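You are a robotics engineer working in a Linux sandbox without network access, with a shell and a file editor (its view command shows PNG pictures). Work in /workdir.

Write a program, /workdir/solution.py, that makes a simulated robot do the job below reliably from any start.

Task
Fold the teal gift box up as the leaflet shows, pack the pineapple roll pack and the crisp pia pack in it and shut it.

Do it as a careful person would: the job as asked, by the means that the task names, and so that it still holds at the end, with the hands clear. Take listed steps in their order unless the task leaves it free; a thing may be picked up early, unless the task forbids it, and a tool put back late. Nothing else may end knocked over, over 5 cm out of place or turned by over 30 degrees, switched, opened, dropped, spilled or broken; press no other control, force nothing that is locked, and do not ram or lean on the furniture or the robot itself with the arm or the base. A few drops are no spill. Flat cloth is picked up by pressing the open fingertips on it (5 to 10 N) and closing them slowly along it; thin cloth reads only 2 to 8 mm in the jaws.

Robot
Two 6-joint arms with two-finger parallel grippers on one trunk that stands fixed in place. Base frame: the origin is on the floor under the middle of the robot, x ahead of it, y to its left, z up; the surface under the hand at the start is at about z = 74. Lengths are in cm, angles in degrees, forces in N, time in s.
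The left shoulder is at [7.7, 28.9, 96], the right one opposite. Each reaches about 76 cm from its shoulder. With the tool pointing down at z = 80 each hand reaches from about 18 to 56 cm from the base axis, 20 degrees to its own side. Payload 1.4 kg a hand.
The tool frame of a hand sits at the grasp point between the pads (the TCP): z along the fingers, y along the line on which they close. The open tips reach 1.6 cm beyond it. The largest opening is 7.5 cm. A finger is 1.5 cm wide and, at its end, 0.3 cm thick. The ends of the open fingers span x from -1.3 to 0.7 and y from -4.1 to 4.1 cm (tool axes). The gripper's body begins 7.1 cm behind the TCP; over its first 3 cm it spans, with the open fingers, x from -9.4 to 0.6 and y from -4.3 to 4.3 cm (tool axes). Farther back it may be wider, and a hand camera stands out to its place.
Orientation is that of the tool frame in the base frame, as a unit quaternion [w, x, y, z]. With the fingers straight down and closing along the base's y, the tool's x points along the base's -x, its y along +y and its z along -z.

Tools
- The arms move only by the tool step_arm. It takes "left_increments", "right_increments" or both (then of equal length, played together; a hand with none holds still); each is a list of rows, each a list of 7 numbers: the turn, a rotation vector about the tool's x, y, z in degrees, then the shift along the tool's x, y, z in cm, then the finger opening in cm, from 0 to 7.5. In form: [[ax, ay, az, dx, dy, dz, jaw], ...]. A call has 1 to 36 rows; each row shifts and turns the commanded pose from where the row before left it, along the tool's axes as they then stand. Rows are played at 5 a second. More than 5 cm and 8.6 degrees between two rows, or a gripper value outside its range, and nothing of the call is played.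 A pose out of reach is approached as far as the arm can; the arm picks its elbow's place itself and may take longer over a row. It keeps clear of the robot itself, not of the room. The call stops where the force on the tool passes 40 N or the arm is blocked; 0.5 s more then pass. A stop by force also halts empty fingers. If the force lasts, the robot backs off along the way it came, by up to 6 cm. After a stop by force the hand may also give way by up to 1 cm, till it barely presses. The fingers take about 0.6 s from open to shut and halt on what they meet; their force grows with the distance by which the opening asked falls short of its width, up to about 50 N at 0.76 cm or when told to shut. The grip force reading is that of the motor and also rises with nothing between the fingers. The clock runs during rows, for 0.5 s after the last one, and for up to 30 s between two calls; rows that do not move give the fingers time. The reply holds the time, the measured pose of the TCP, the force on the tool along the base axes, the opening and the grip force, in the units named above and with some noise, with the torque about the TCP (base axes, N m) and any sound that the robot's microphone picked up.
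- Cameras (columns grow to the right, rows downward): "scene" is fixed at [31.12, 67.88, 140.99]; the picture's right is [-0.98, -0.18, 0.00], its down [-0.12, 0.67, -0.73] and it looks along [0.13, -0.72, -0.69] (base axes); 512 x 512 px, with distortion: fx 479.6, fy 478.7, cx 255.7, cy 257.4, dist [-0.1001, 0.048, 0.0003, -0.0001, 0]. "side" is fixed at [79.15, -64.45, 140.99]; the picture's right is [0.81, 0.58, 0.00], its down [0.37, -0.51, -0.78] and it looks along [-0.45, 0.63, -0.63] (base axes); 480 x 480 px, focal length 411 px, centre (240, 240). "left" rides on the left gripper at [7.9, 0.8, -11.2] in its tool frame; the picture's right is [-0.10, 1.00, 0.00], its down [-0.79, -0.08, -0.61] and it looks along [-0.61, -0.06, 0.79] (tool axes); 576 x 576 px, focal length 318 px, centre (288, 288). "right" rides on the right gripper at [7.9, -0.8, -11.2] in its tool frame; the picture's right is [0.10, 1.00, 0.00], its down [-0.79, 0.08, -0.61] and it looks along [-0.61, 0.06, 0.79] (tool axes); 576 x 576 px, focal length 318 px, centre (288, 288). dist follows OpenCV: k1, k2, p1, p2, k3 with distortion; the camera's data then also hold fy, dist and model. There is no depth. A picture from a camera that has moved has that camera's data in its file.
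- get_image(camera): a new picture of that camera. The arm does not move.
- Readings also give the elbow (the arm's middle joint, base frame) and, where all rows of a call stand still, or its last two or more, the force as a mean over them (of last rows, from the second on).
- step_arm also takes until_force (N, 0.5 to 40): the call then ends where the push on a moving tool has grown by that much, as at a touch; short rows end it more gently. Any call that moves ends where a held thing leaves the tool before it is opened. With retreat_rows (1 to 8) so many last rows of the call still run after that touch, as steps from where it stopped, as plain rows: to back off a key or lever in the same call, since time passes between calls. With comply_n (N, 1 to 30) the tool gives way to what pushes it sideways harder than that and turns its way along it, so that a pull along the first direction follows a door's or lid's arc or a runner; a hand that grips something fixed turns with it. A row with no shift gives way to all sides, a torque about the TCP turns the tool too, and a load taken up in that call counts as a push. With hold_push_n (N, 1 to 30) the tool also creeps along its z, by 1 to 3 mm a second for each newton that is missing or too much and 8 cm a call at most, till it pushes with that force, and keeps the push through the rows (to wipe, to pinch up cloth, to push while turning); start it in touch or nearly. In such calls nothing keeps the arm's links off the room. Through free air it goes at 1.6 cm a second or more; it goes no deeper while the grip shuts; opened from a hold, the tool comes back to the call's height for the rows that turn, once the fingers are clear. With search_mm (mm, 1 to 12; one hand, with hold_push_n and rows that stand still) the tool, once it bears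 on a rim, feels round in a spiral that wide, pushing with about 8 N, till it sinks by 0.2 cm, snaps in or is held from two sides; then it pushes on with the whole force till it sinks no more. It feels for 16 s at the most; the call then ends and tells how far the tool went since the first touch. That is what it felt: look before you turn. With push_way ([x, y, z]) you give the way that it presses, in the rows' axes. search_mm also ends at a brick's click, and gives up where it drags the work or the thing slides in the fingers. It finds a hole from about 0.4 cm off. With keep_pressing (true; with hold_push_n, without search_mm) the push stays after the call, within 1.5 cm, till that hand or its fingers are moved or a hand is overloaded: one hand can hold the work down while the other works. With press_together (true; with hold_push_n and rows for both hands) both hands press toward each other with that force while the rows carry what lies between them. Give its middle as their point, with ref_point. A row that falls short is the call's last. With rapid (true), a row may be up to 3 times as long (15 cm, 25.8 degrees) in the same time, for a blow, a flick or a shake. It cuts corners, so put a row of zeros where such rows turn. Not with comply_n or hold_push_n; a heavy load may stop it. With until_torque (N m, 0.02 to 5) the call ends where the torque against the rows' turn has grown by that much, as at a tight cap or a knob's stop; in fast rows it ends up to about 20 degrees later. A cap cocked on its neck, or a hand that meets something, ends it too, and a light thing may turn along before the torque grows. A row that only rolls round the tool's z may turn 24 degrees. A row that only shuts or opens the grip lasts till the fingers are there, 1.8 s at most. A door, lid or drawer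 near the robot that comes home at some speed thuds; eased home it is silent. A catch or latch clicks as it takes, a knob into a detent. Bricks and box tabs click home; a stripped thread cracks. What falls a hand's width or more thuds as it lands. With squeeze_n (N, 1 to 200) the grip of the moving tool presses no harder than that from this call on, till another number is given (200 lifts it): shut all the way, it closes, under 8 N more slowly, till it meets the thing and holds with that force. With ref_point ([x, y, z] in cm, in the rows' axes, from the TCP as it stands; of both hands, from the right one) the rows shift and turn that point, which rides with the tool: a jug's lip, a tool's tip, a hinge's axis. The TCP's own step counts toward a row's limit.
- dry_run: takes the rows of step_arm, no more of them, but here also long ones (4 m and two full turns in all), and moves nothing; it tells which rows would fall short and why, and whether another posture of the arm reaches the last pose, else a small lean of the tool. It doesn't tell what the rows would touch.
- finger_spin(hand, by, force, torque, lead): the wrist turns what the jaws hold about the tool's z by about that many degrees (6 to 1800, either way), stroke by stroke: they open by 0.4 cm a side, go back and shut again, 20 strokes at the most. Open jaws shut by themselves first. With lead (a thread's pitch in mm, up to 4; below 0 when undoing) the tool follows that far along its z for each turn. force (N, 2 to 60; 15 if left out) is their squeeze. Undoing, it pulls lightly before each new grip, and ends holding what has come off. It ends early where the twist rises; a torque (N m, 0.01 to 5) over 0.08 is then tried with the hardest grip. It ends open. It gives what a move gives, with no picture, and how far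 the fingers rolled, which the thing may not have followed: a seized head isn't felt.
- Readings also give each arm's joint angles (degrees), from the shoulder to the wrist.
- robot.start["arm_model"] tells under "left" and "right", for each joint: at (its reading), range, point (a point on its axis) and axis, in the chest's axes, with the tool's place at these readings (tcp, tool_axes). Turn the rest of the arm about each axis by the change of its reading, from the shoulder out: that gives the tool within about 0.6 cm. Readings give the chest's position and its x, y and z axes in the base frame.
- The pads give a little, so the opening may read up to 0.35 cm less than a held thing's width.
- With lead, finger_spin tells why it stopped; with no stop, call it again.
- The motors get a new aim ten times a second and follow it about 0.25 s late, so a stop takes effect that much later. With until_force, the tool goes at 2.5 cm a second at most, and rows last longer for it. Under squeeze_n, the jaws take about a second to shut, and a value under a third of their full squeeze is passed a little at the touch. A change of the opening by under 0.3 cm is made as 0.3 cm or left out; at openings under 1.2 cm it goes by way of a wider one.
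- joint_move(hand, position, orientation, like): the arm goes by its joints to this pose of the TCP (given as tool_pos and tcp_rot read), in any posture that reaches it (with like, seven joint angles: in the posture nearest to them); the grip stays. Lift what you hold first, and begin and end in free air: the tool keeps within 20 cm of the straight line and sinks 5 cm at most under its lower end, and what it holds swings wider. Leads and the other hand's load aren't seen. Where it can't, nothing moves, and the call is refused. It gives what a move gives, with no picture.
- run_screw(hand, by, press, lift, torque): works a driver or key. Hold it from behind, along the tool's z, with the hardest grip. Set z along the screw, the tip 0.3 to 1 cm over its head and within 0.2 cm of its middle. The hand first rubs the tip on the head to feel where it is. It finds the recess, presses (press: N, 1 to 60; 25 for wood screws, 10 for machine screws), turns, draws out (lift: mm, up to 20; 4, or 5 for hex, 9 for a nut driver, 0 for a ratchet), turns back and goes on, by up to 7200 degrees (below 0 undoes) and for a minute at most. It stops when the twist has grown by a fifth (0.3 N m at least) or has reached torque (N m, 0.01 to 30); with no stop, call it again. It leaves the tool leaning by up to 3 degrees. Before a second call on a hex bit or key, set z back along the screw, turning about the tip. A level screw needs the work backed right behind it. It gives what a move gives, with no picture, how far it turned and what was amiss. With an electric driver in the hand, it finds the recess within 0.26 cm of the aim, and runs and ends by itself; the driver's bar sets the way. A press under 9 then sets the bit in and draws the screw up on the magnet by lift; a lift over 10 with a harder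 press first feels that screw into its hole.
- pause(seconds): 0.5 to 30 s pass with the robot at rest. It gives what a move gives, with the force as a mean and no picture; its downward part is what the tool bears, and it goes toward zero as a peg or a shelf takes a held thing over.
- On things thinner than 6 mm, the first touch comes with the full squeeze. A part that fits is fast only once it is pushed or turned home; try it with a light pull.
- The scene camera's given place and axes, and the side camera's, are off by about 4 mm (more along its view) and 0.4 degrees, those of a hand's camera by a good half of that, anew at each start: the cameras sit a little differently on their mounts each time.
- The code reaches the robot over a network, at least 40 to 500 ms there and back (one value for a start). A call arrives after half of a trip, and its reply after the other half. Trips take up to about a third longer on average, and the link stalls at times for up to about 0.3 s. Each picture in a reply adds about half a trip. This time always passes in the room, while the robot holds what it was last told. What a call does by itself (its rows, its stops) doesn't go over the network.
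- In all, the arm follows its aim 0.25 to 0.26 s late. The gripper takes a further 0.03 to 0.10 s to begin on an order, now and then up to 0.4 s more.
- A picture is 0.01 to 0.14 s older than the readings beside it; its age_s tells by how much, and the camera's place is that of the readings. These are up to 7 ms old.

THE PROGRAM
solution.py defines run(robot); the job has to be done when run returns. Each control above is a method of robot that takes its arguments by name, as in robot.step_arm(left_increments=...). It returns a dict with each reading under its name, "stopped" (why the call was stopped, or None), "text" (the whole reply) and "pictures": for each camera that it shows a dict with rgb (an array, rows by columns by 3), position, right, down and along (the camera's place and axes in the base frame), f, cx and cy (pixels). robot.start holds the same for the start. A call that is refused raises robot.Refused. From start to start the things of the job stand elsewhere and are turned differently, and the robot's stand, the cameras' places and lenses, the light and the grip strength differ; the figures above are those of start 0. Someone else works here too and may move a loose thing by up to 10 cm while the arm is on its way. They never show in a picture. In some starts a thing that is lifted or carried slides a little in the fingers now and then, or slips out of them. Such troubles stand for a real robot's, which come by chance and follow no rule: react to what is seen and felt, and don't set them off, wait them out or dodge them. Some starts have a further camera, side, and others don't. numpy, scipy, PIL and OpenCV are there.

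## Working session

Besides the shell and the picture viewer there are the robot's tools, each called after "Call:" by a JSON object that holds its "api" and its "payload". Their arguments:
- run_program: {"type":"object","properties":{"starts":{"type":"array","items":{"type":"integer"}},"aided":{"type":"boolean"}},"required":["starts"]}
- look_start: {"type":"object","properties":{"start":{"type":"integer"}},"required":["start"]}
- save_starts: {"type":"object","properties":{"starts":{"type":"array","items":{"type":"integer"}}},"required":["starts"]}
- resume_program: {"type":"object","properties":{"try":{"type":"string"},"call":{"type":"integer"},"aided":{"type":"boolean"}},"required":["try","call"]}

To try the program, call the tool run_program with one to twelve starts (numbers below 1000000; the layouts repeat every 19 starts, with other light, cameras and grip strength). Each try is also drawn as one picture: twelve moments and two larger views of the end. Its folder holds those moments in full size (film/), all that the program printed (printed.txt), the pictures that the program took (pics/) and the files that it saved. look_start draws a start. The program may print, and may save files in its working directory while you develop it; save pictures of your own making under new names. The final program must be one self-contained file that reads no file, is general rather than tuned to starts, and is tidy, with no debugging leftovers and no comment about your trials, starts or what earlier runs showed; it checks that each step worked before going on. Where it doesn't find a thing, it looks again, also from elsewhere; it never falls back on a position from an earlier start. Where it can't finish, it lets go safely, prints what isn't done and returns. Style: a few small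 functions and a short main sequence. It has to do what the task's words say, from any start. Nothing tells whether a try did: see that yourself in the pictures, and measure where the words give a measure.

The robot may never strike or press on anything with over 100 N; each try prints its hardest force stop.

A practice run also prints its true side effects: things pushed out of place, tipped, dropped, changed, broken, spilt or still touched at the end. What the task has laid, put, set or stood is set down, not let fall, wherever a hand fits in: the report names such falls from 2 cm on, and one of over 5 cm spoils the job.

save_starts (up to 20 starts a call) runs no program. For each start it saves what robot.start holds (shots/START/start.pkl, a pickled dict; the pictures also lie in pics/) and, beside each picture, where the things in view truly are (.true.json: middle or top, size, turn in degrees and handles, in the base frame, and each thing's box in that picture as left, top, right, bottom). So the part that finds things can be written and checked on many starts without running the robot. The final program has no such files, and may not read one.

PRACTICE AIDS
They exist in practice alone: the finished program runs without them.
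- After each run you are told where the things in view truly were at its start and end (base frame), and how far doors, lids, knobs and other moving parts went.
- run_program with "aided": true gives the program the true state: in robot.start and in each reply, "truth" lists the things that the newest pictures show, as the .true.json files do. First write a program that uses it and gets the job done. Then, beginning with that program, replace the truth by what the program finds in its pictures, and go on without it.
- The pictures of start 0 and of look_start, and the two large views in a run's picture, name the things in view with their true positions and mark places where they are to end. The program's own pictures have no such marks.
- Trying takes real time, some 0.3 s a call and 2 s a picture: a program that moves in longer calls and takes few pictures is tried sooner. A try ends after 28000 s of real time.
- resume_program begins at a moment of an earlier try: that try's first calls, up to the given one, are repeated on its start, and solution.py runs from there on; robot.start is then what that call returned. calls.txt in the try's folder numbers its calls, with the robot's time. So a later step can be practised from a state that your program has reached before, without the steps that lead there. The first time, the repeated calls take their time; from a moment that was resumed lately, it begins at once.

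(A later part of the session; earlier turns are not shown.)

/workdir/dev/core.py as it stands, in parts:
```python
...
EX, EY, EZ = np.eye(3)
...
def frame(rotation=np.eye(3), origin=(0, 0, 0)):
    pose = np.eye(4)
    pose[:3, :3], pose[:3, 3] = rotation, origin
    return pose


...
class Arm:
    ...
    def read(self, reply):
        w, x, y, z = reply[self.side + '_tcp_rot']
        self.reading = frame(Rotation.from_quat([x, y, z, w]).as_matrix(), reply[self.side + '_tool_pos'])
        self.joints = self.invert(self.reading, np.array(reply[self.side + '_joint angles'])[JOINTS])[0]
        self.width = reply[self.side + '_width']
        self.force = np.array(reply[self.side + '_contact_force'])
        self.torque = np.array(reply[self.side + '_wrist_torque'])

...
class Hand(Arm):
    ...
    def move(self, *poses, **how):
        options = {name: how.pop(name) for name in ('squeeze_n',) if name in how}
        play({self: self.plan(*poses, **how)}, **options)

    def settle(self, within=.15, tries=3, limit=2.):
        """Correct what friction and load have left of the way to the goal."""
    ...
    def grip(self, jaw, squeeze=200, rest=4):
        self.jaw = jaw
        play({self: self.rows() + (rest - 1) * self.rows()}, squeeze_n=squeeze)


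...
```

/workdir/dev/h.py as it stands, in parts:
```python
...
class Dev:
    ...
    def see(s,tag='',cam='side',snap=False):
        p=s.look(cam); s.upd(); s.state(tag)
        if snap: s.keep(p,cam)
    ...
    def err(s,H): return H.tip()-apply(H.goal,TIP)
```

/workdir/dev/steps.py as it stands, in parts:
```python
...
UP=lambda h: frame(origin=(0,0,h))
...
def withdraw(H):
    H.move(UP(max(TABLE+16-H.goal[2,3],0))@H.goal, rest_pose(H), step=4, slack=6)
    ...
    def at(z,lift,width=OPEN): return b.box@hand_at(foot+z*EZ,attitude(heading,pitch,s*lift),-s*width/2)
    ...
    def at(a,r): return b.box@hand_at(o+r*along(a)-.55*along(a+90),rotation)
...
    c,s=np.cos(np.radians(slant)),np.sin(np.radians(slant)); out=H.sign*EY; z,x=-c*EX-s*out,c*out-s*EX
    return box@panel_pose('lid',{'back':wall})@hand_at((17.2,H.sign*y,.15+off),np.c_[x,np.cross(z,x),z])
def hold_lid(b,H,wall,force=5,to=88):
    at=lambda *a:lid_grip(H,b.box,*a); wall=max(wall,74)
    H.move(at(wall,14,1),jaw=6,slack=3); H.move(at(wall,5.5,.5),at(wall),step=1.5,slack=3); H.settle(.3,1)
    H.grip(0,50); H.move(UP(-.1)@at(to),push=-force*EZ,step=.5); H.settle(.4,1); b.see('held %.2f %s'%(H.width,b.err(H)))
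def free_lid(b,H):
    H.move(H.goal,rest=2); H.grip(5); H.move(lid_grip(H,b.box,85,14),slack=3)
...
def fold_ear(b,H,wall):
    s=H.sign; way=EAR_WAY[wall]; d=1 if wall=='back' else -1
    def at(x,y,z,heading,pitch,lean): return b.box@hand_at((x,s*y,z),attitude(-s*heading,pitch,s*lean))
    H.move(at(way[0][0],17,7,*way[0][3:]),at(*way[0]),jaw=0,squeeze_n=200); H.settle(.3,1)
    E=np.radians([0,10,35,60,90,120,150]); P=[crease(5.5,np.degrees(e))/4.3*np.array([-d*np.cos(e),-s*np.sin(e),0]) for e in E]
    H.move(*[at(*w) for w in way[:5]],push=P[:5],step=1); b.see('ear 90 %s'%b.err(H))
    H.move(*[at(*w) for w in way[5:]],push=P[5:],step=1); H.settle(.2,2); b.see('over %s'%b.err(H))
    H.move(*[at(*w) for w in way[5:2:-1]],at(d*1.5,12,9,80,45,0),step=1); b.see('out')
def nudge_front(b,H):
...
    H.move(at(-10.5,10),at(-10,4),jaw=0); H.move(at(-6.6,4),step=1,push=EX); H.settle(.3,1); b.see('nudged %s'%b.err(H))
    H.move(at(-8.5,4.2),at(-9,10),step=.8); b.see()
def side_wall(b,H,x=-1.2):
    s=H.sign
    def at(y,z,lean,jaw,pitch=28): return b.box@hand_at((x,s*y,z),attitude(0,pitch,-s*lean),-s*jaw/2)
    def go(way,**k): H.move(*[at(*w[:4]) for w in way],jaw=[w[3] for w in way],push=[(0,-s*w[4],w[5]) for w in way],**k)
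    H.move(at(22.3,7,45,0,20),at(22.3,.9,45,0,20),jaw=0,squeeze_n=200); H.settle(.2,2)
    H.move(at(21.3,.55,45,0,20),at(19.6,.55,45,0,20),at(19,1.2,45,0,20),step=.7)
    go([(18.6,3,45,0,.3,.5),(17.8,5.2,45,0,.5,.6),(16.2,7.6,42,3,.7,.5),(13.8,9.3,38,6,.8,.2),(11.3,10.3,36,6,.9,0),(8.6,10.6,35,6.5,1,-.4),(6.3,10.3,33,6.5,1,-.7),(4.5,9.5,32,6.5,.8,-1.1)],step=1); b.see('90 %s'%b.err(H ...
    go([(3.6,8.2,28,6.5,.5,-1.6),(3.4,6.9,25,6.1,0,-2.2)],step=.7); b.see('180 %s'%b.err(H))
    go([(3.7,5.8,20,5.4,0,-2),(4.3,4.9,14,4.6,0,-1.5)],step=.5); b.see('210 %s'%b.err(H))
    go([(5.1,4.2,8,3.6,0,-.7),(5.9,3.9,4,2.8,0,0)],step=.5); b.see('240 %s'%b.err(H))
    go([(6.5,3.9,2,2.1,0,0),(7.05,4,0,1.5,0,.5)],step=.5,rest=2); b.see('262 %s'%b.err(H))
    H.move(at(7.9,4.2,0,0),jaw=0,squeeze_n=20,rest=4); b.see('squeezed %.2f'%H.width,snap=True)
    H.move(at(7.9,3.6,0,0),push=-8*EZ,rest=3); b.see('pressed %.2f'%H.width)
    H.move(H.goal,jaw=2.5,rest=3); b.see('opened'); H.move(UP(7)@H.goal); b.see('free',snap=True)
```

```bash
cd /workdir
python3 - <<'E'
s=open('dev/steps.py').read()
a=s.index("    go([(18.6,3,45")
s=s[:a]+'''    go([(18.6,3,45,0,.3,.5),(17.8,5.2,45,0,.5,.6),(16.2,7.6,42,3,.7,.5),(13.8,9.3,38,6,.8,.2),(11.3,10.3,36,6,.9,0),(8.6,10.6,35,6.5,1,-.4),(6.3,10.3,33,6.5,1,-.7),(4.5,9.5,32,6.5,.8,-1.1)],step=1); b.see('90 %s'%b.err(H))
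    go([(3.6,8.2,28,6.5,.5,-1.6),(3.3,6.7,24,6.2,0,-2.2),(3.7,4.6,13,5.2,0,-2),(5,2.6,4,3.8,0,-1.5),(5.7,1.6,0,3,0,-1)],step=.7); H.settle(.3,1); b.see('250 %s'%b.err(H))
    H.heard=''
    for squeeze in (28,38,50):
        H.move(at(7.8,1.5,0,0),jaw=0,squeeze_n=squeeze,rest=5); w=H.width
        H.move(at(7.9,1.4,-14,0),push=-8*EZ,swing=2.5,rest=3); b.see('squeezed %.2f %.2f'%(w,H.width))
        if H.heard.count('click')>1: break
    H.move(at(7.9,1.5,0,0),jaw=2.5,rest=2); H.move(UP(8)@H.goal); b.see('free')
'''
s=s.replace('''    H.move(at(wall,14,1),jaw=6,slack=3); H.move(at(wall,5.5,.5),at(wall),step=1.5,slack=3); H.settle(.3,1)
    H.grip(0,50); H.move(UP(-.1)@at(to),push=-force*EZ,step=.5); H.settle(.4,1); b.see('held %.2f %s'%(H.width,b.err(H)))
def free_lid(b,H):
    H.move(H.goal,rest=2); H.grip(5); H.move(lid_grip(H,b.box,85,14),slack=3)
''','''    H.move(at(wall,14,.5),jaw=6,slack=3,squeeze_n=200); H.move(at(wall,5.5,.3),at(wall),step=1.5,slack=3); H.settle(.3,1)
    H.grip(0,50); H.move(UP(-.1)@at(to),push=-force*EZ,step=.5); H.settle(.4,1); b.see('held %.2f %s'%(H.width,b.err(H)))
def free_lid(b,H):
    H.move(H.goal,rest=2); H.grip(5); H.move(frame(origin=8.5*H.sign*b.box[:3,1])@H.goal,slack=3)
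''')
open('dev/steps.py','w').write(s)
E
cat > solution.py <<'E'
import sys; sys.path.insert(0,'/workdir/dev')
from h import *; from steps import *
def run(robot):
    b=Dev(robot,parent='066'); L,R=b.hands
    b.see(); withdraw(R); hold_lid(b,R,80,to=81); free_lid(b,L)
    fold_ear(b,L,'back'); fold_ear(b,L,'front'); nudge_front(b,L)
    R.move(UP(-.1)@lid_grip(R,b.box,90),push=-5*EZ); side_wall(b,L); withdraw(L)
    hold_lid(b,L,89,to=89); free_lid(b,R); side_wall(b,R); withdraw(R); free_lid(b,L); withdraw(L); b.see(snap=True)
E
dev/py dev/fake.py 066 155
```

```text
ok 236
```

```bash
cd /workdir; cat solution.py; echo ------; cat dev/steps.py; echo ------; cat dev/core.py
```

```text
import sys; sys.path.insert(0,'/workdir/dev')
from h import *; from steps import *
def run(robot):
    b=Dev(robot,parent='066'); L,R=b.hands
    b.see(); withdraw(R); hold_lid(b,R,80,to=81); free_lid(b,L)
    fold_ear(b,L,'back'); fold_ear(b,L,'front'); nudge_front(b,L)
    R.move(UP(-.1)@lid_grip(R,b.box,90),push=-5*EZ); side_wall(b,L); withdraw(L)
    hold_lid(b,L,89,to=89); free_lid(b,R); side_wall(b,R); withdraw(R); free_lid(b,L); withdraw(L); b.see(snap=True)
------
from model import *
UP=lambda h: frame(origin=(0,0,h))
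def rest_pose(H): return frame(attitude(-H.sign*20,10),(30,H.sign*30,TABLE+21))
def withdraw(H):
    H.move(UP(max(TABLE+16-H.goal[2,3],0))@H.goal, rest_pose(H), step=4, slack=6)
def shift_blank(b,goal):
    def peg(H,box,y,z): return hand_at(apply(box,(12.3+.4*(y-9),H.sign*y,z)),attitude(-H.sign*90,30,H.sign*40))
    play({H:H.plan(peg(H,b.box,11,7),peg(H,b.box,11,1.2),jaw=0) for H in b.hands})
    play({H:H.plan(peg(H,b.box,11,.1),step=.5,push=-3*EZ) for H in b.hands})
    print([b.err(H) for H in b.hands])
    d,a=gap(b.box,goal); n=int(max(d/1.,a/3))+2
    play({H:H.plan(peg(H,b.box,8.7,.1),*[peg(H,blend(b.box,goal,s),8.7,.1) for s in np.arange(1,n+1)/n],push=-3*EZ) for H in b.hands})
    print([b.err(H) for H in b.hands])
    for H in b.hands: H.settle(.3,2)
    print([b.err(H) for H in b.hands])
    play({H:H.plan(peg(H,goal,10.5,.3),peg(H,goal,10.5,7)) for H in b.hands})
def pry(b,H,edge,out,heading,pitch=15,top=38,F=22):
    out=np.array([*out,0.]); s=np.sign(turn(EZ,heading)@EY@out); foot=np.array([*edge,.3])+out*(.7-OPEN)
    def at(z,lift,width=OPEN): return b.box@hand_at(foot+z*EZ,attitude(heading,pitch,s*lift),-s*width/2)
    H.move(at(6,-1.5),at(1.2,-1.5),jaw=OPEN,squeeze_n=200); H.settle()
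    H.move(at(.1,-1.5),at(0,-1.5),push=[-3*EZ,-F*EZ],step=.5); e=b.err(H)
    H.move(at(0,1.5,6.8),push=-F*EZ,jaw=0,swing=.5,squeeze_n=4); w=H.width
    H.move(at(0,top,6.7),push=-F*EZ,swing=3,squeeze_n=8); b.state('pry err %s w %.2f %.2f'%(e,w,H.width))
    H.move(at(.2,top,6.6),at(2,top),at(8,top/2),jaw=OPEN,squeeze_n=200)
def hold(b,H,point,rotation,force=20,jaw=OPEN,tilt=(0,0)):
    at=lambda z:b.box@hand_at((*point,z),rotation)
    H.move(at(7),at(1.3),jaw=jaw); H.move(at(.4),at(.2),push=[-3*EZ,(*tilt,-force)],step=.5)
def release(H,up=7): H.move(UP(.3)@H.goal,UP(up)@H.goal)
def crease(length,angle): return .022*length*min(angle,.37*angle+8.2)
def sweep(b,H,hinge,out,width,length,rotation,end,r=None,pre=11):
    """hinge on the table"""
    r=r or width-1.2; out=np.array([*out,0.]); o=np.array([*hinge,.15]); Rb=b.box[:3,:3]
    def along(a): return np.cos(np.radians(a))*out+np.sin(np.radians(a))*EZ
    def at(a,r): return b.box@hand_at(o+r*along(a)-.55*along(a+90),rotation)
    low=lambda r,z:b.box@hand_at(o+r*out+(z-.15)*EZ,rotation)
    H.move(low(width+1.2,7),low(width+1.2,1.2),jaw=0); H.move(low(width+1,.3),step=.5); H.settle()
    H.move(low(r,.3),step=.5); b.state('under %s'%b.err(H))
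    A=np.linspace(15,end,15)
    H.move(*[at(a,r) for a in A],push=[Rb@along(a+90)*crease(length,a)/r for a in A]); b.state('swept %s'%b.err(H))
    H.settle(); b.state('settled %s'%b.err(H))
    return at
def lid_frame(wall,lid):
    """lid frame in box frame: origin at lid hinge, x along the lid"""
    return frame(turn(EY,-wall),(5.85,0,.15))@frame(turn(EY,-lid),(6.1,0,0))
def back_at(b,w,d,y,pitch=0,lean=55,off=.55): return b.box@hand_at(apply(lid_frame(w,0),(d,y,-off)),attitude(0,pitch,-lean))
def back_force(b,w,d,side=0): return b.box[:3,:3]@(turn(EY,-w)@EZ*(crease(16,w)+9*np.cos(np.radians(w)))/(6.1+d)-side*EY)
def back_wall1(b):
    L,R=b.hands
    def at(w,y,d=3.8,off=.25,lid=0): return b.box@hand_at(apply(lid_frame(w,lid),(d,y,-off)),attitude(0,max(10-w/5,0),-55))
    hold(b,R,(-2.2,-4),attitude(75,30),15,jaw=6.5); b.see('held')
    L.move(UP(7)@at(0,13.2,4.3,-.15),UP(1)@at(0,13.2,4.3,-.15),jaw=0); L.move(at(0,13,4.3,-.25),step=.5); L.settle()
    L.move(at(0,11,4.3,-.25),at(0,9.8,4.3,-1),at(0,8.5,4,-.7),at(0,7.2,3.8,-.3),push=-2*EY,step=.5); b.state('under %s'%b.err(L))
    for W in ([8,15,22],[32,42,55],[68,80,92]):
        L.move(*[at(w,6.8,lid=w/7) for w in W],push=[back_force(b,w,3.8,2) for w in W],step=1); b.state('%s %s'%(W[-1],b.err(L)))
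    L.settle(.6,1); b.state('settled %s %s'%(b.err(L),L.trim))
    L.move(at(75,6.8),at(55,7),at(38,7.3),at(36,10,3.8,1),at(36,14,3.8,1)); b.see('back')
    release(R)
def bulldoze(b,H,goal):
    at=lambda box,x,z:box@hand_at((x,0,z),attitude(0,25))
    H.move(at(b.box,3,7),at(b.box,4.5,1.5),jaw=OPEN); H.move(at(b.box,4.8,.4),step=.5,push=-2*EZ)
    H.move(at(b.box,6,.4),at(goal,6,.4),step=1,push=[(1,0,-2),(2,0,-2)]); H.settle(.4,1); b.see('pushed %s'%b.err(H))
    H.move(at(goal,6,1),at(goal,6,2),at(goal,4,8),step=1); b.see()
def back_wall2(b):
    L,R=b.hands; at=lambda *a:back_at(b,*a)
    hold(b,R,(-4.2,-4.6),attitude(-42,2,54),12,jaw=0,tilt=(2,2)); b.see('held %s'%b.where(R))
    L.move(at(38,3,14,5,55,3),at(38,2.5,4.8,5,55,3))
    for way in ([(48,2.5,3),(60,2.5,0),(72,2.3,0),(85,2,0),(100,1.3,0)],[(115,.3,0),(130,-.5,0),(143,-.7,0)]):
        L.move(*[at(w,d,4.8,p,52) for w,d,p in way],push=[back_force(b,w,d) for w,d,p in way]); b.state('%s %s'%(way[-1][0],b.err(L)))
    L.settle(.2); b.state('settled %s %s'%(b.err(L),L.trim)); b.snap('side')
    L.move(*[at(w,0,4.8,0,52) for w in (125,105,85,70)],at(65,1,4.8,0,52,2.5),at(65,2,14,0,52,2.5)); b.see('done')
    R.move(UP(.3)@R.goal,UP(6)@R.goal); b.see('free',snap=True)
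def front_wall(b,end=143,y=-2):
    L,R=b.hands; Rb=b.box[:3,:3]
    along=lambda a:turn(EY,a)@-EX
    def pose(p,lean,pitch=25): return b.box@hand_at(p,attitude(90,pitch,-lean),1.2)
    def at(a,r,off=.1): return pose((-5.85,y,.15)+r*along(a)-off*along(a+90),np.interp(a,(30,90,140),(19,32,46)),np.interp(a,(60,120),(25,40)))
    def rep(t): b.look('right'); b.state('%s %s %s'%(t,b.where(R,1.2),R.force))
    R.move(pose((-13,y,7),17),pose((-13,y,1.5),17),jaw=2.4)
    hold(b,L,(2.8,1.3),attitude(-75,42),13,jaw=0)
    R.move(pose((-12.8,y,.4),17),step=.5); R.settle(.3,1); rep('down')
    for A in ([3,10,20,30],[40,50,60,70],[80,90,100,110],np.linspace(120,end,4)):
        R.move(*[at(a,4.8) for a in A],step=1,push=[Rb@(along(a+90)*crease(16,a)/np.interp(a,(50,90),(6,4.8))-along(a)*np.interp(a,(50,90),(1.5,0))) for a in A]); rep(A[-1])
    R.settle(.2); b.see('settled %s'%b.err(R),snap=True)
    R.move(*[at(a,4.8) for a in (125,105,90,75)],at(68,5.5,.5),UP(6)@at(68,5.5,.5)); b.see('done',snap=True)
def ear_grip(wall,H,u=3.5,v=3.2,slant=58):
    """tool pose on the flat blank"""
    up,out=(EX if wall=='back' else -EX),H.sign*EY; c,s=np.cos(np.radians(slant)),np.sin(np.radians(slant))
    z,x=-c*up-s*out,c*out-s*up
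    return hand_at((5.85+u)*up+(8+v)*out+.15*EZ,np.c_[x,np.cross(z,x),z])
def twist_wall(b,H,wall,start,end=157,squeeze=30,bend=12,first=None,leave=85,dwell=20,**grip):
    box=b.box; n=f'{H.side} {wall} ear'; G=ear_grip(wall,H,**grip); first=first or start; start=max(start,27)
    def at(w,back=0,sink=0):
        e=np.interp(w,(first,90,157),(bend,0,-22))
        return UP(-sink)@box@panel_pose(n,{wall:w,n:e})@frame(origin=(0,H.sign*back,0))@G
    def near(back): return hand_at(apply(box@panel_pose(n,{wall:start})@frame(origin=(0,H.sign*back,0))@G,TIP),at(first)[:3,:3])
    H.move(UP(4)@at(75,6),UP(2)@near(3.5),jaw=2.6); H.move(near(3.5),step=1); H.settle(.2,2); H.move(near(0),step=1); H.settle(.3,1)
    H.grip(0,squeeze); b.see('pinched %.2f'%H.width)
    H.move(*[at(w,0,.2) for w in np.linspace(first,end,14)],push=-3*EZ,slack=1); H.settle(.2,1)
    b.robot.pause(seconds=dwell); b.see('settled %s %s'%(b.err(H),np.round(gap(H.true_pose(),H.goal),1)))
    bend=0; H.move(*[at(w,0,.2) for w in np.linspace(end,leave,8)[1:]],push=-EZ,slack=1)
    H.move(at(leave),jaw=2.6,rest=3); H.move(at(leave,4),UP(5)@at(leave,6)); b.see('free')
def carry(b,H,wall,goal,slant=53):
    c,s=np.cos(np.radians(slant)),np.sin(np.radians(slant)); out=H.sign*EY; z,x=-c*EX-s*out,c*out-s*EX
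    at=lambda box,y,off=0,w=wall:box@panel_pose('lid',{'back':w})@hand_at((17.2,H.sign*y,.15+off),np.c_[x,np.cross(z,x),z])
    H.move(at(b.box,14,1),jaw=6,slack=3); H.move(at(b.box,5.5,1),at(b.box,5.5),step=1.5,slack=3); H.settle(.3,1); b.see('around')
    H.grip(0,40); b.see('pinched %.2f'%H.width,snap=True)
    H.move(at(goal,5.5,0,88),step=1); H.settle(.2,2); b.see('carried')
    H.grip(5); H.move(at(goal,14,0,85),slack=3); b.see('free')
def lid_grip(H,box,wall,y=5.5,off=0,slant=63):
    c,s=np.cos(np.radians(slant)),np.sin(np.radians(slant)); out=H.sign*EY; z,x=-c*EX-s*out,c*out-s*EX
    return box@panel_pose('lid',{'back':wall})@hand_at((17.2,H.sign*y,.15+off),np.c_[x,np.cross(z,x),z])
def hold_lid(b,H,wall,force=5,to=88):
    at=lambda *a:lid_grip(H,b.box,*a); wall=max(wall,74)
    H.move(at(wall,14,.5),jaw=6,slack=3,squeeze_n=200); H.move(at(wall,5.5,.3),at(wall),step=1.5,slack=3); H.settle(.3,1)
    H.grip(0,50); H.move(UP(-.1)@at(to),push=-force*EZ,step=.5); H.settle(.4,1); b.see('held %.2f %s'%(H.width,b.err(H)))
def free_lid(b,H):
    H.move(H.goal,rest=2); H.grip(5); H.move(frame(origin=8.5*H.sign*b.box[:3,1])@H.goal,slack=3)
EAR_WAY={'back':[(8.8,13.1,2.6,90,57,0),(5.6,13.1,2.6,90,57,0),(3.3,12.2,2.6,85,55,5),(2.1,10.4,2.7,75,52,5),(1.9,8.2,2.7,65,50,5),(2.3,6.3,2.5,55,50,5),(3.4,5,2.2,45,50,5)],
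 'front':[(-9,12.8,1.3,90,48,22),(-5.6,12.8,1.3,90,48,22),(-3.8,12.1,1.8,90,48,18),(-2.6,10.5,2.6,90,50,10),(-2.3,8.3,2.9,90,50,3),(-2.8,6.3,2.7,90,50,0),(-3.9,4.9,2.3,90,50,0)]}
def fold_ear(b,H,wall):
    s=H.sign; way=EAR_WAY[wall]; d=1 if wall=='back' else -1
    def at(x,y,z,heading,pitch,lean): return b.box@hand_at((x,s*y,z),attitude(-s*heading,pitch,s*lean))
    H.move(at(way[0][0],17,7,*way[0][3:]),at(*way[0]),jaw=0,squeeze_n=200); H.settle(.3,1)
    E=np.radians([0,10,35,60,90,120,150]); P=[crease(5.5,np.degrees(e))/4.3*np.array([-d*np.cos(e),-s*np.sin(e),0]) for e in E]
    H.move(*[at(*w) for w in way[:5]],push=P[:5],step=1); b.see('ear 90 %s'%b.err(H))
    H.move(*[at(*w) for w in way[5:]],push=P[5:],step=1); H.settle(.2,2); b.see('over %s'%b.err(H))
    H.move(*[at(*w) for w in way[5:2:-1]],at(d*1.5,12,9,80,45,0),step=1); b.see('out')
def nudge_front(b,H):
    s=H.sign; at=lambda x,z:b.box@hand_at((x,s*5,z),attitude(-s*90,35,s*12))
    H.move(at(-10.5,10),at(-10,4),jaw=0); H.move(at(-6.6,4),step=1,push=EX); H.settle(.3,1); b.see('nudged %s'%b.err(H))
    H.move(at(-8.5,4.2),at(-9,10),step=.8); b.see()
def side_wall(b,H,x=-1.2):
    s=H.sign
    def at(y,z,lean,jaw,pitch=28): return b.box@hand_at((x,s*y,z),attitude(0,pitch,-s*lean),-s*jaw/2)
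    def go(way,**k): H.move(*[at(*w[:4]) for w in way],jaw=[w[3] for w in way],push=[(0,-s*w[4],w[5]) for w in way],**k)
    H.move(at(22.3,7,45,0,20),at(22.3,.9,45,0,20),jaw=0,squeeze_n=200); H.settle(.2,2)
    H.move(at(21.3,.55,45,0,20),at(19.6,.55,45,0,20),at(19,1.2,45,0,20),step=.7)
    go([(18.6,3,45,0,.3,.5),(17.8,5.2,45,0,.5,.6),(16.2,7.6,42,3,.7,.5),(13.8,9.3,38,6,.8,.2),(11.3,10.3,36,6,.9,0),(8.6,10.6,35,6.5,1,-.4),(6.3,10.3,33,6.5,1,-.7),(4.5,9.5,32,6.5,.8,-1.1)],step=1); b.see('90 %s'%b.err(H))
    go([(3.6,8.2,28,6.5,.5,-1.6),(3.3,6.7,24,6.2,0,-2.2),(3.7,4.6,13,5.2,0,-2),(5,2.6,4,3.8,0,-1.5),(5.7,1.6,0,3,0,-1)],step=.7); H.settle(.3,1); b.see('250 %s'%b.err(H))
    H.heard=''
    for squeeze in (28,38,50):
        H.move(at(7.8,1.5,0,0),jaw=0,squeeze_n=squeeze,rest=5); w=H.width
        H.move(at(7.9,1.4,-14,0),push=-8*EZ,swing=2.5,rest=3); b.see('squeezed %.2f %.2f'%(w,H.width))
        if H.heard.count('click')>1: break
    H.move(at(7.9,1.5,0,0),jaw=2.5,rest=2); H.move(UP(8)@H.goal); b.see('free')
------
import cv2
import numpy as np
from scipy.spatial.transform import Rotation

TABLE = 74.0
JOINTS = [0, 1, 3, 4, 5, 6]
STICTION = np.array([.42, .95, .88, .9, .7, .75])
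SAG = np.array([0, -.15, -.17, 0, 0, 0])
STIFFNESS = np.array([75, 75, 75, 11, 10, 10.])
DOWN = np.diag([-1., 1, -1])
TIP = np.array([.6, 0, 1.3])
OPEN = 7.5
EX, EY, EZ = np.eye(3)


class Trouble(Exception):
    """A step cannot be carried on."""


def turn(axis, degrees):
    return cv2.Rodrigues(np.radians(degrees) * np.asarray(axis, float))[0]


def turn_vector(rotation):
    return np.degrees(Rotation.from_matrix(rotation).as_rotvec())


def frame(rotation=np.eye(3), origin=(0, 0, 0)):
    pose = np.eye(4)
    pose[:3, :3], pose[:3, 3] = rotation, origin
    return pose


def apply(pose, points):
    return np.asarray(points, float) @ pose[:3, :3].T + pose[:3, 3]


def gap(a, b):
    """Distance and angle between two poses."""
    cosine = (np.trace(a[:3, :3].T @ b[:3, :3]) - 1) / 2
    return np.linalg.norm(a[:3, 3] - b[:3, 3]), np.degrees(np.arccos(np.clip(cosine, -1, 1)))


def blend(a, b, share):
    twist = turn_vector(a[:3, :3].T @ b[:3, :3])
    return frame(a[:3, :3] @ turn(twist, share), a[:3, 3] + share * (b[:3, 3] - a[:3, 3]))


def attitude(heading, pitch=25, lean=0):
    """Fingers down, tilted to point along the heading by pitch and to its left by lean."""
    return turn(EZ, heading) @ turn(EX, lean) @ turn(EY, -pitch) @ DOWN


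def hand_at(point, rotation, aside=0.):
    """The tool pose that puts the fingertip, or a point aside of it, at a point."""
    return frame(rotation, np.asarray(point, float) - rotation @ (TIP + aside * EY))


class Arm:
    """Kinematics of one arm, its calibration and what it was last told."""

    def __init__(self, start, side, model):
        chest = np.array(start['chest position'])
        self.side = side
        self.zero = np.array(model['at'])[JOINTS]
        self.low, self.high = (np.array(model['range'])[JOINTS] + [3, -3]).T
        self.low[2] = 22
        self.pivots = np.array(model['point'])[JOINTS] + chest
        axes = np.array(model['axis'])[JOINTS]
        self.axes = axes / np.linalg.norm(axes, axis=1)[:, None]
        self.home = frame(Rotation.from_matrix(np.array(model['tool_axes']).T).as_matrix(), model['tcp'] + chest)
        self.error = np.zeros(9)
        self.jaw = OPEN
        self.read(start)
        self.rebase()

    def chain(self, joints):
        link, axes, pivots = np.eye(4), [], []
        for axis, pivot, angle in zip(self.axes, self.pivots, joints - self.zero):
            axes.append(link[:3, :3] @ axis)
            pivots.append(apply(link, pivot))
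            rotation = turn(axis, angle)
            link = link @ frame(rotation, pivot - rotation @ pivot)
        return link @ self.home, np.array(axes), np.array(pivots)

    def invert(self, pose, joints, offset=0):
        for _ in range(40):
            now, axes, pivots = self.chain(joints)
            miss = np.r_[pose[:3, 3] - now[:3, 3], 15 * np.radians(turn_vector(pose[:3, :3] @ now[:3, :3].T))]
            if np.linalg.norm(miss) < .01:
                break
            slope = np.r_[np.cross(axes, now[:3, 3] - pivots).T, 15 * axes.T]
            change = np.degrees(np.linalg.solve(slope.T @ slope + .3 * np.eye(6), slope.T @ miss))
            joints = np.clip(joints + change * min(1, 25 / np.abs(change).max()), self.low + offset, self.high + offset)
        return joints, np.linalg.norm(miss)

    def true_pose(self, joints=None, error=None):
        error = self.error if error is None else error
        return frame(origin=error[6:9]) @ self.chain((self.joints if joints is None else joints) + error[:6])[0]

    def solve(self, pose, near, slack=.3):
        joints, miss = self.invert(frame(origin=-self.error[6:9]) @ pose, near + self.error[:6], self.error[:6])
        if miss > slack:
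            raise Trouble(f'the {self.side} hand cannot reach {np.round(pose[:3, 3])}')
        return joints - self.error[:6]

    def read(self, reply):
        w, x, y, z = reply[self.side + '_tcp_rot']
        self.reading = frame(Rotation.from_quat([x, y, z, w]).as_matrix(), reply[self.side + '_tool_pos'])
        self.joints = self.invert(self.reading, np.array(reply[self.side + '_joint angles'])[JOINTS])[0]
        self.width = reply[self.side + '_width']
        self.force = np.array(reply[self.side + '_contact_force'])
        self.torque = np.array(reply[self.side + '_wrist_torque'])

    def rebase(self):
        """Carry on from where the arm stands."""
        self.sent, self.aim, self.goal = self.reading, self.joints, self.true_pose()
        self.drag, self.trim, self.push = np.zeros(6), np.zeros(6), np.zeros(3)

    def order(self):
        """The pose to command so that the soft joints come to their aim against friction and load."""
        pose, axes, pivots = self.chain(self.aim)
        torque = np.cross(axes, (apply(pose, TIP) - pivots) / 100) @ self.push
        return self.chain(self.aim + self.drag + self.trim + SAG + np.degrees(torque / STIFFNESS))[0]

    def rows(self):
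        """Rows from the last commanded pose to the present order."""
        start, end = self.sent, self.order()
        distance, angle = gap(start, end)
        count = int(max(distance / 4.8, angle / 8.3)) + 1
        twist, shift = turn_vector(start[:3, :3].T @ end[:3, :3]) / count, (end[:3, 3] - start[:3, 3]) / count
        self.sent = end
        return [[*twist.tolist(), *(shift @ start[:3, :3] @ turn(twist, i)).tolist(), float(self.jaw)]
                for i in range(count)]

    def tip(self, aside=0.):
        return apply(self.true_pose(), TIP + aside * EY)


class Hand(Arm):
    """An arm that moves."""

    def __init__(self, robot, side, model=None):
        super().__init__(robot.start, side, model or robot.start['arm_model'][side])
        self.robot, self.heard = robot, ''
        self.sign = 1 if side == 'left' else -1

    def plan(self, *poses, jaw=None, push=(0, 0, 0), step=3., swing=7., rest=1, slack=.3):
        """Rows through the poses, with an opening and a force to exert: one for all poses or one for each."""
        pushes = np.broadcast_to(np.asarray(push, float), (len(poses), 3))
        jaws = np.broadcast_to(self.jaw if jaw is None else jaw, len(poses))
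        way, aim, goal, force, opening = [], self.aim, self.goal, self.push, jaws[0]
        for pose, wanted, width in zip(poses, pushes, jaws):
            distance, angle = gap(goal, pose)
            count = int(max(distance / step, angle / swing, np.linalg.norm(wanted - force) / 9)) + 1
            for share in np.arange(1, count + 1) / count:
                aim = self.solve(blend(goal, pose, share), aim, slack)
                way.append((aim, force + share * (wanted - force), opening + share * (width - opening)))
            goal, force, opening = pose, wanted, width
        self.goal, rows = goal, []
        for aim, self.push, self.jaw in way:
            self.drag = np.clip(self.drag + 10 * (aim - self.aim), -STICTION, STICTION)
            self.aim, self.trim = aim, self.trim * .7
            rows += self.rows()
        return rows + rest * self.rows()

    def move(self, *poses, **how):
        options = {name: how.pop(name) for name in ('squeeze_n',) if name in how}
        play({self: self.plan(*poses, **how)}, **options)

    def settle(self, within=.15, tries=3, limit=2.):
        """Correct what friction and load have left of the way to the goal."""
        for _ in range(tries):
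            if np.linalg.norm(self.tip() - apply(self.goal, TIP)) < within:
                break
            miss = self.aim - self.joints
            off = np.abs(miss) > [.08, .1, .1, .2, .2, .3]
            onward = miss * self.drag > .5 * np.abs(miss) * STICTION
            self.trim = np.clip(self.trim + off * miss * np.where(onward, 1, .4), -limit * 20 / STIFFNESS ** .6, limit * 20 / STIFFNESS ** .6)
            self.drag = np.where(off, np.sign(miss) * STICTION, self.drag)
            play({self: self.rows() + self.rows()})

    def grip(self, jaw, squeeze=200, rest=4):
        self.jaw = jaw
        play({self: self.rows() + (rest - 1) * self.rows()}, squeeze_n=squeeze)


def play(plans, **options):
    """Play the rows of one hand or of both together."""
    length = max(map(len, plans.values()))
    plans = {hand: rows + (length - len(rows)) * [[0.] * 6 + [float(hand.jaw)]] for hand, rows in plans.items()}
    robot = next(iter(plans)).robot
    for first in range(0, length, 36):
        reply = robot.step_arm(**{hand.side + '_increments': rows[first:first + 36] for hand, rows in plans.items()},
                               **options)
        held_up = reply['stopped'] or 'short' in reply['text']
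        for hand in plans:
            hand.read(reply)
            hand.heard += reply['text']
            if held_up:
                hand.rebase()
        if held_up:
            raise Trouble(reply['stopped'] or next(line for line in reply['text'].split('\n') if 'short' in line))
```

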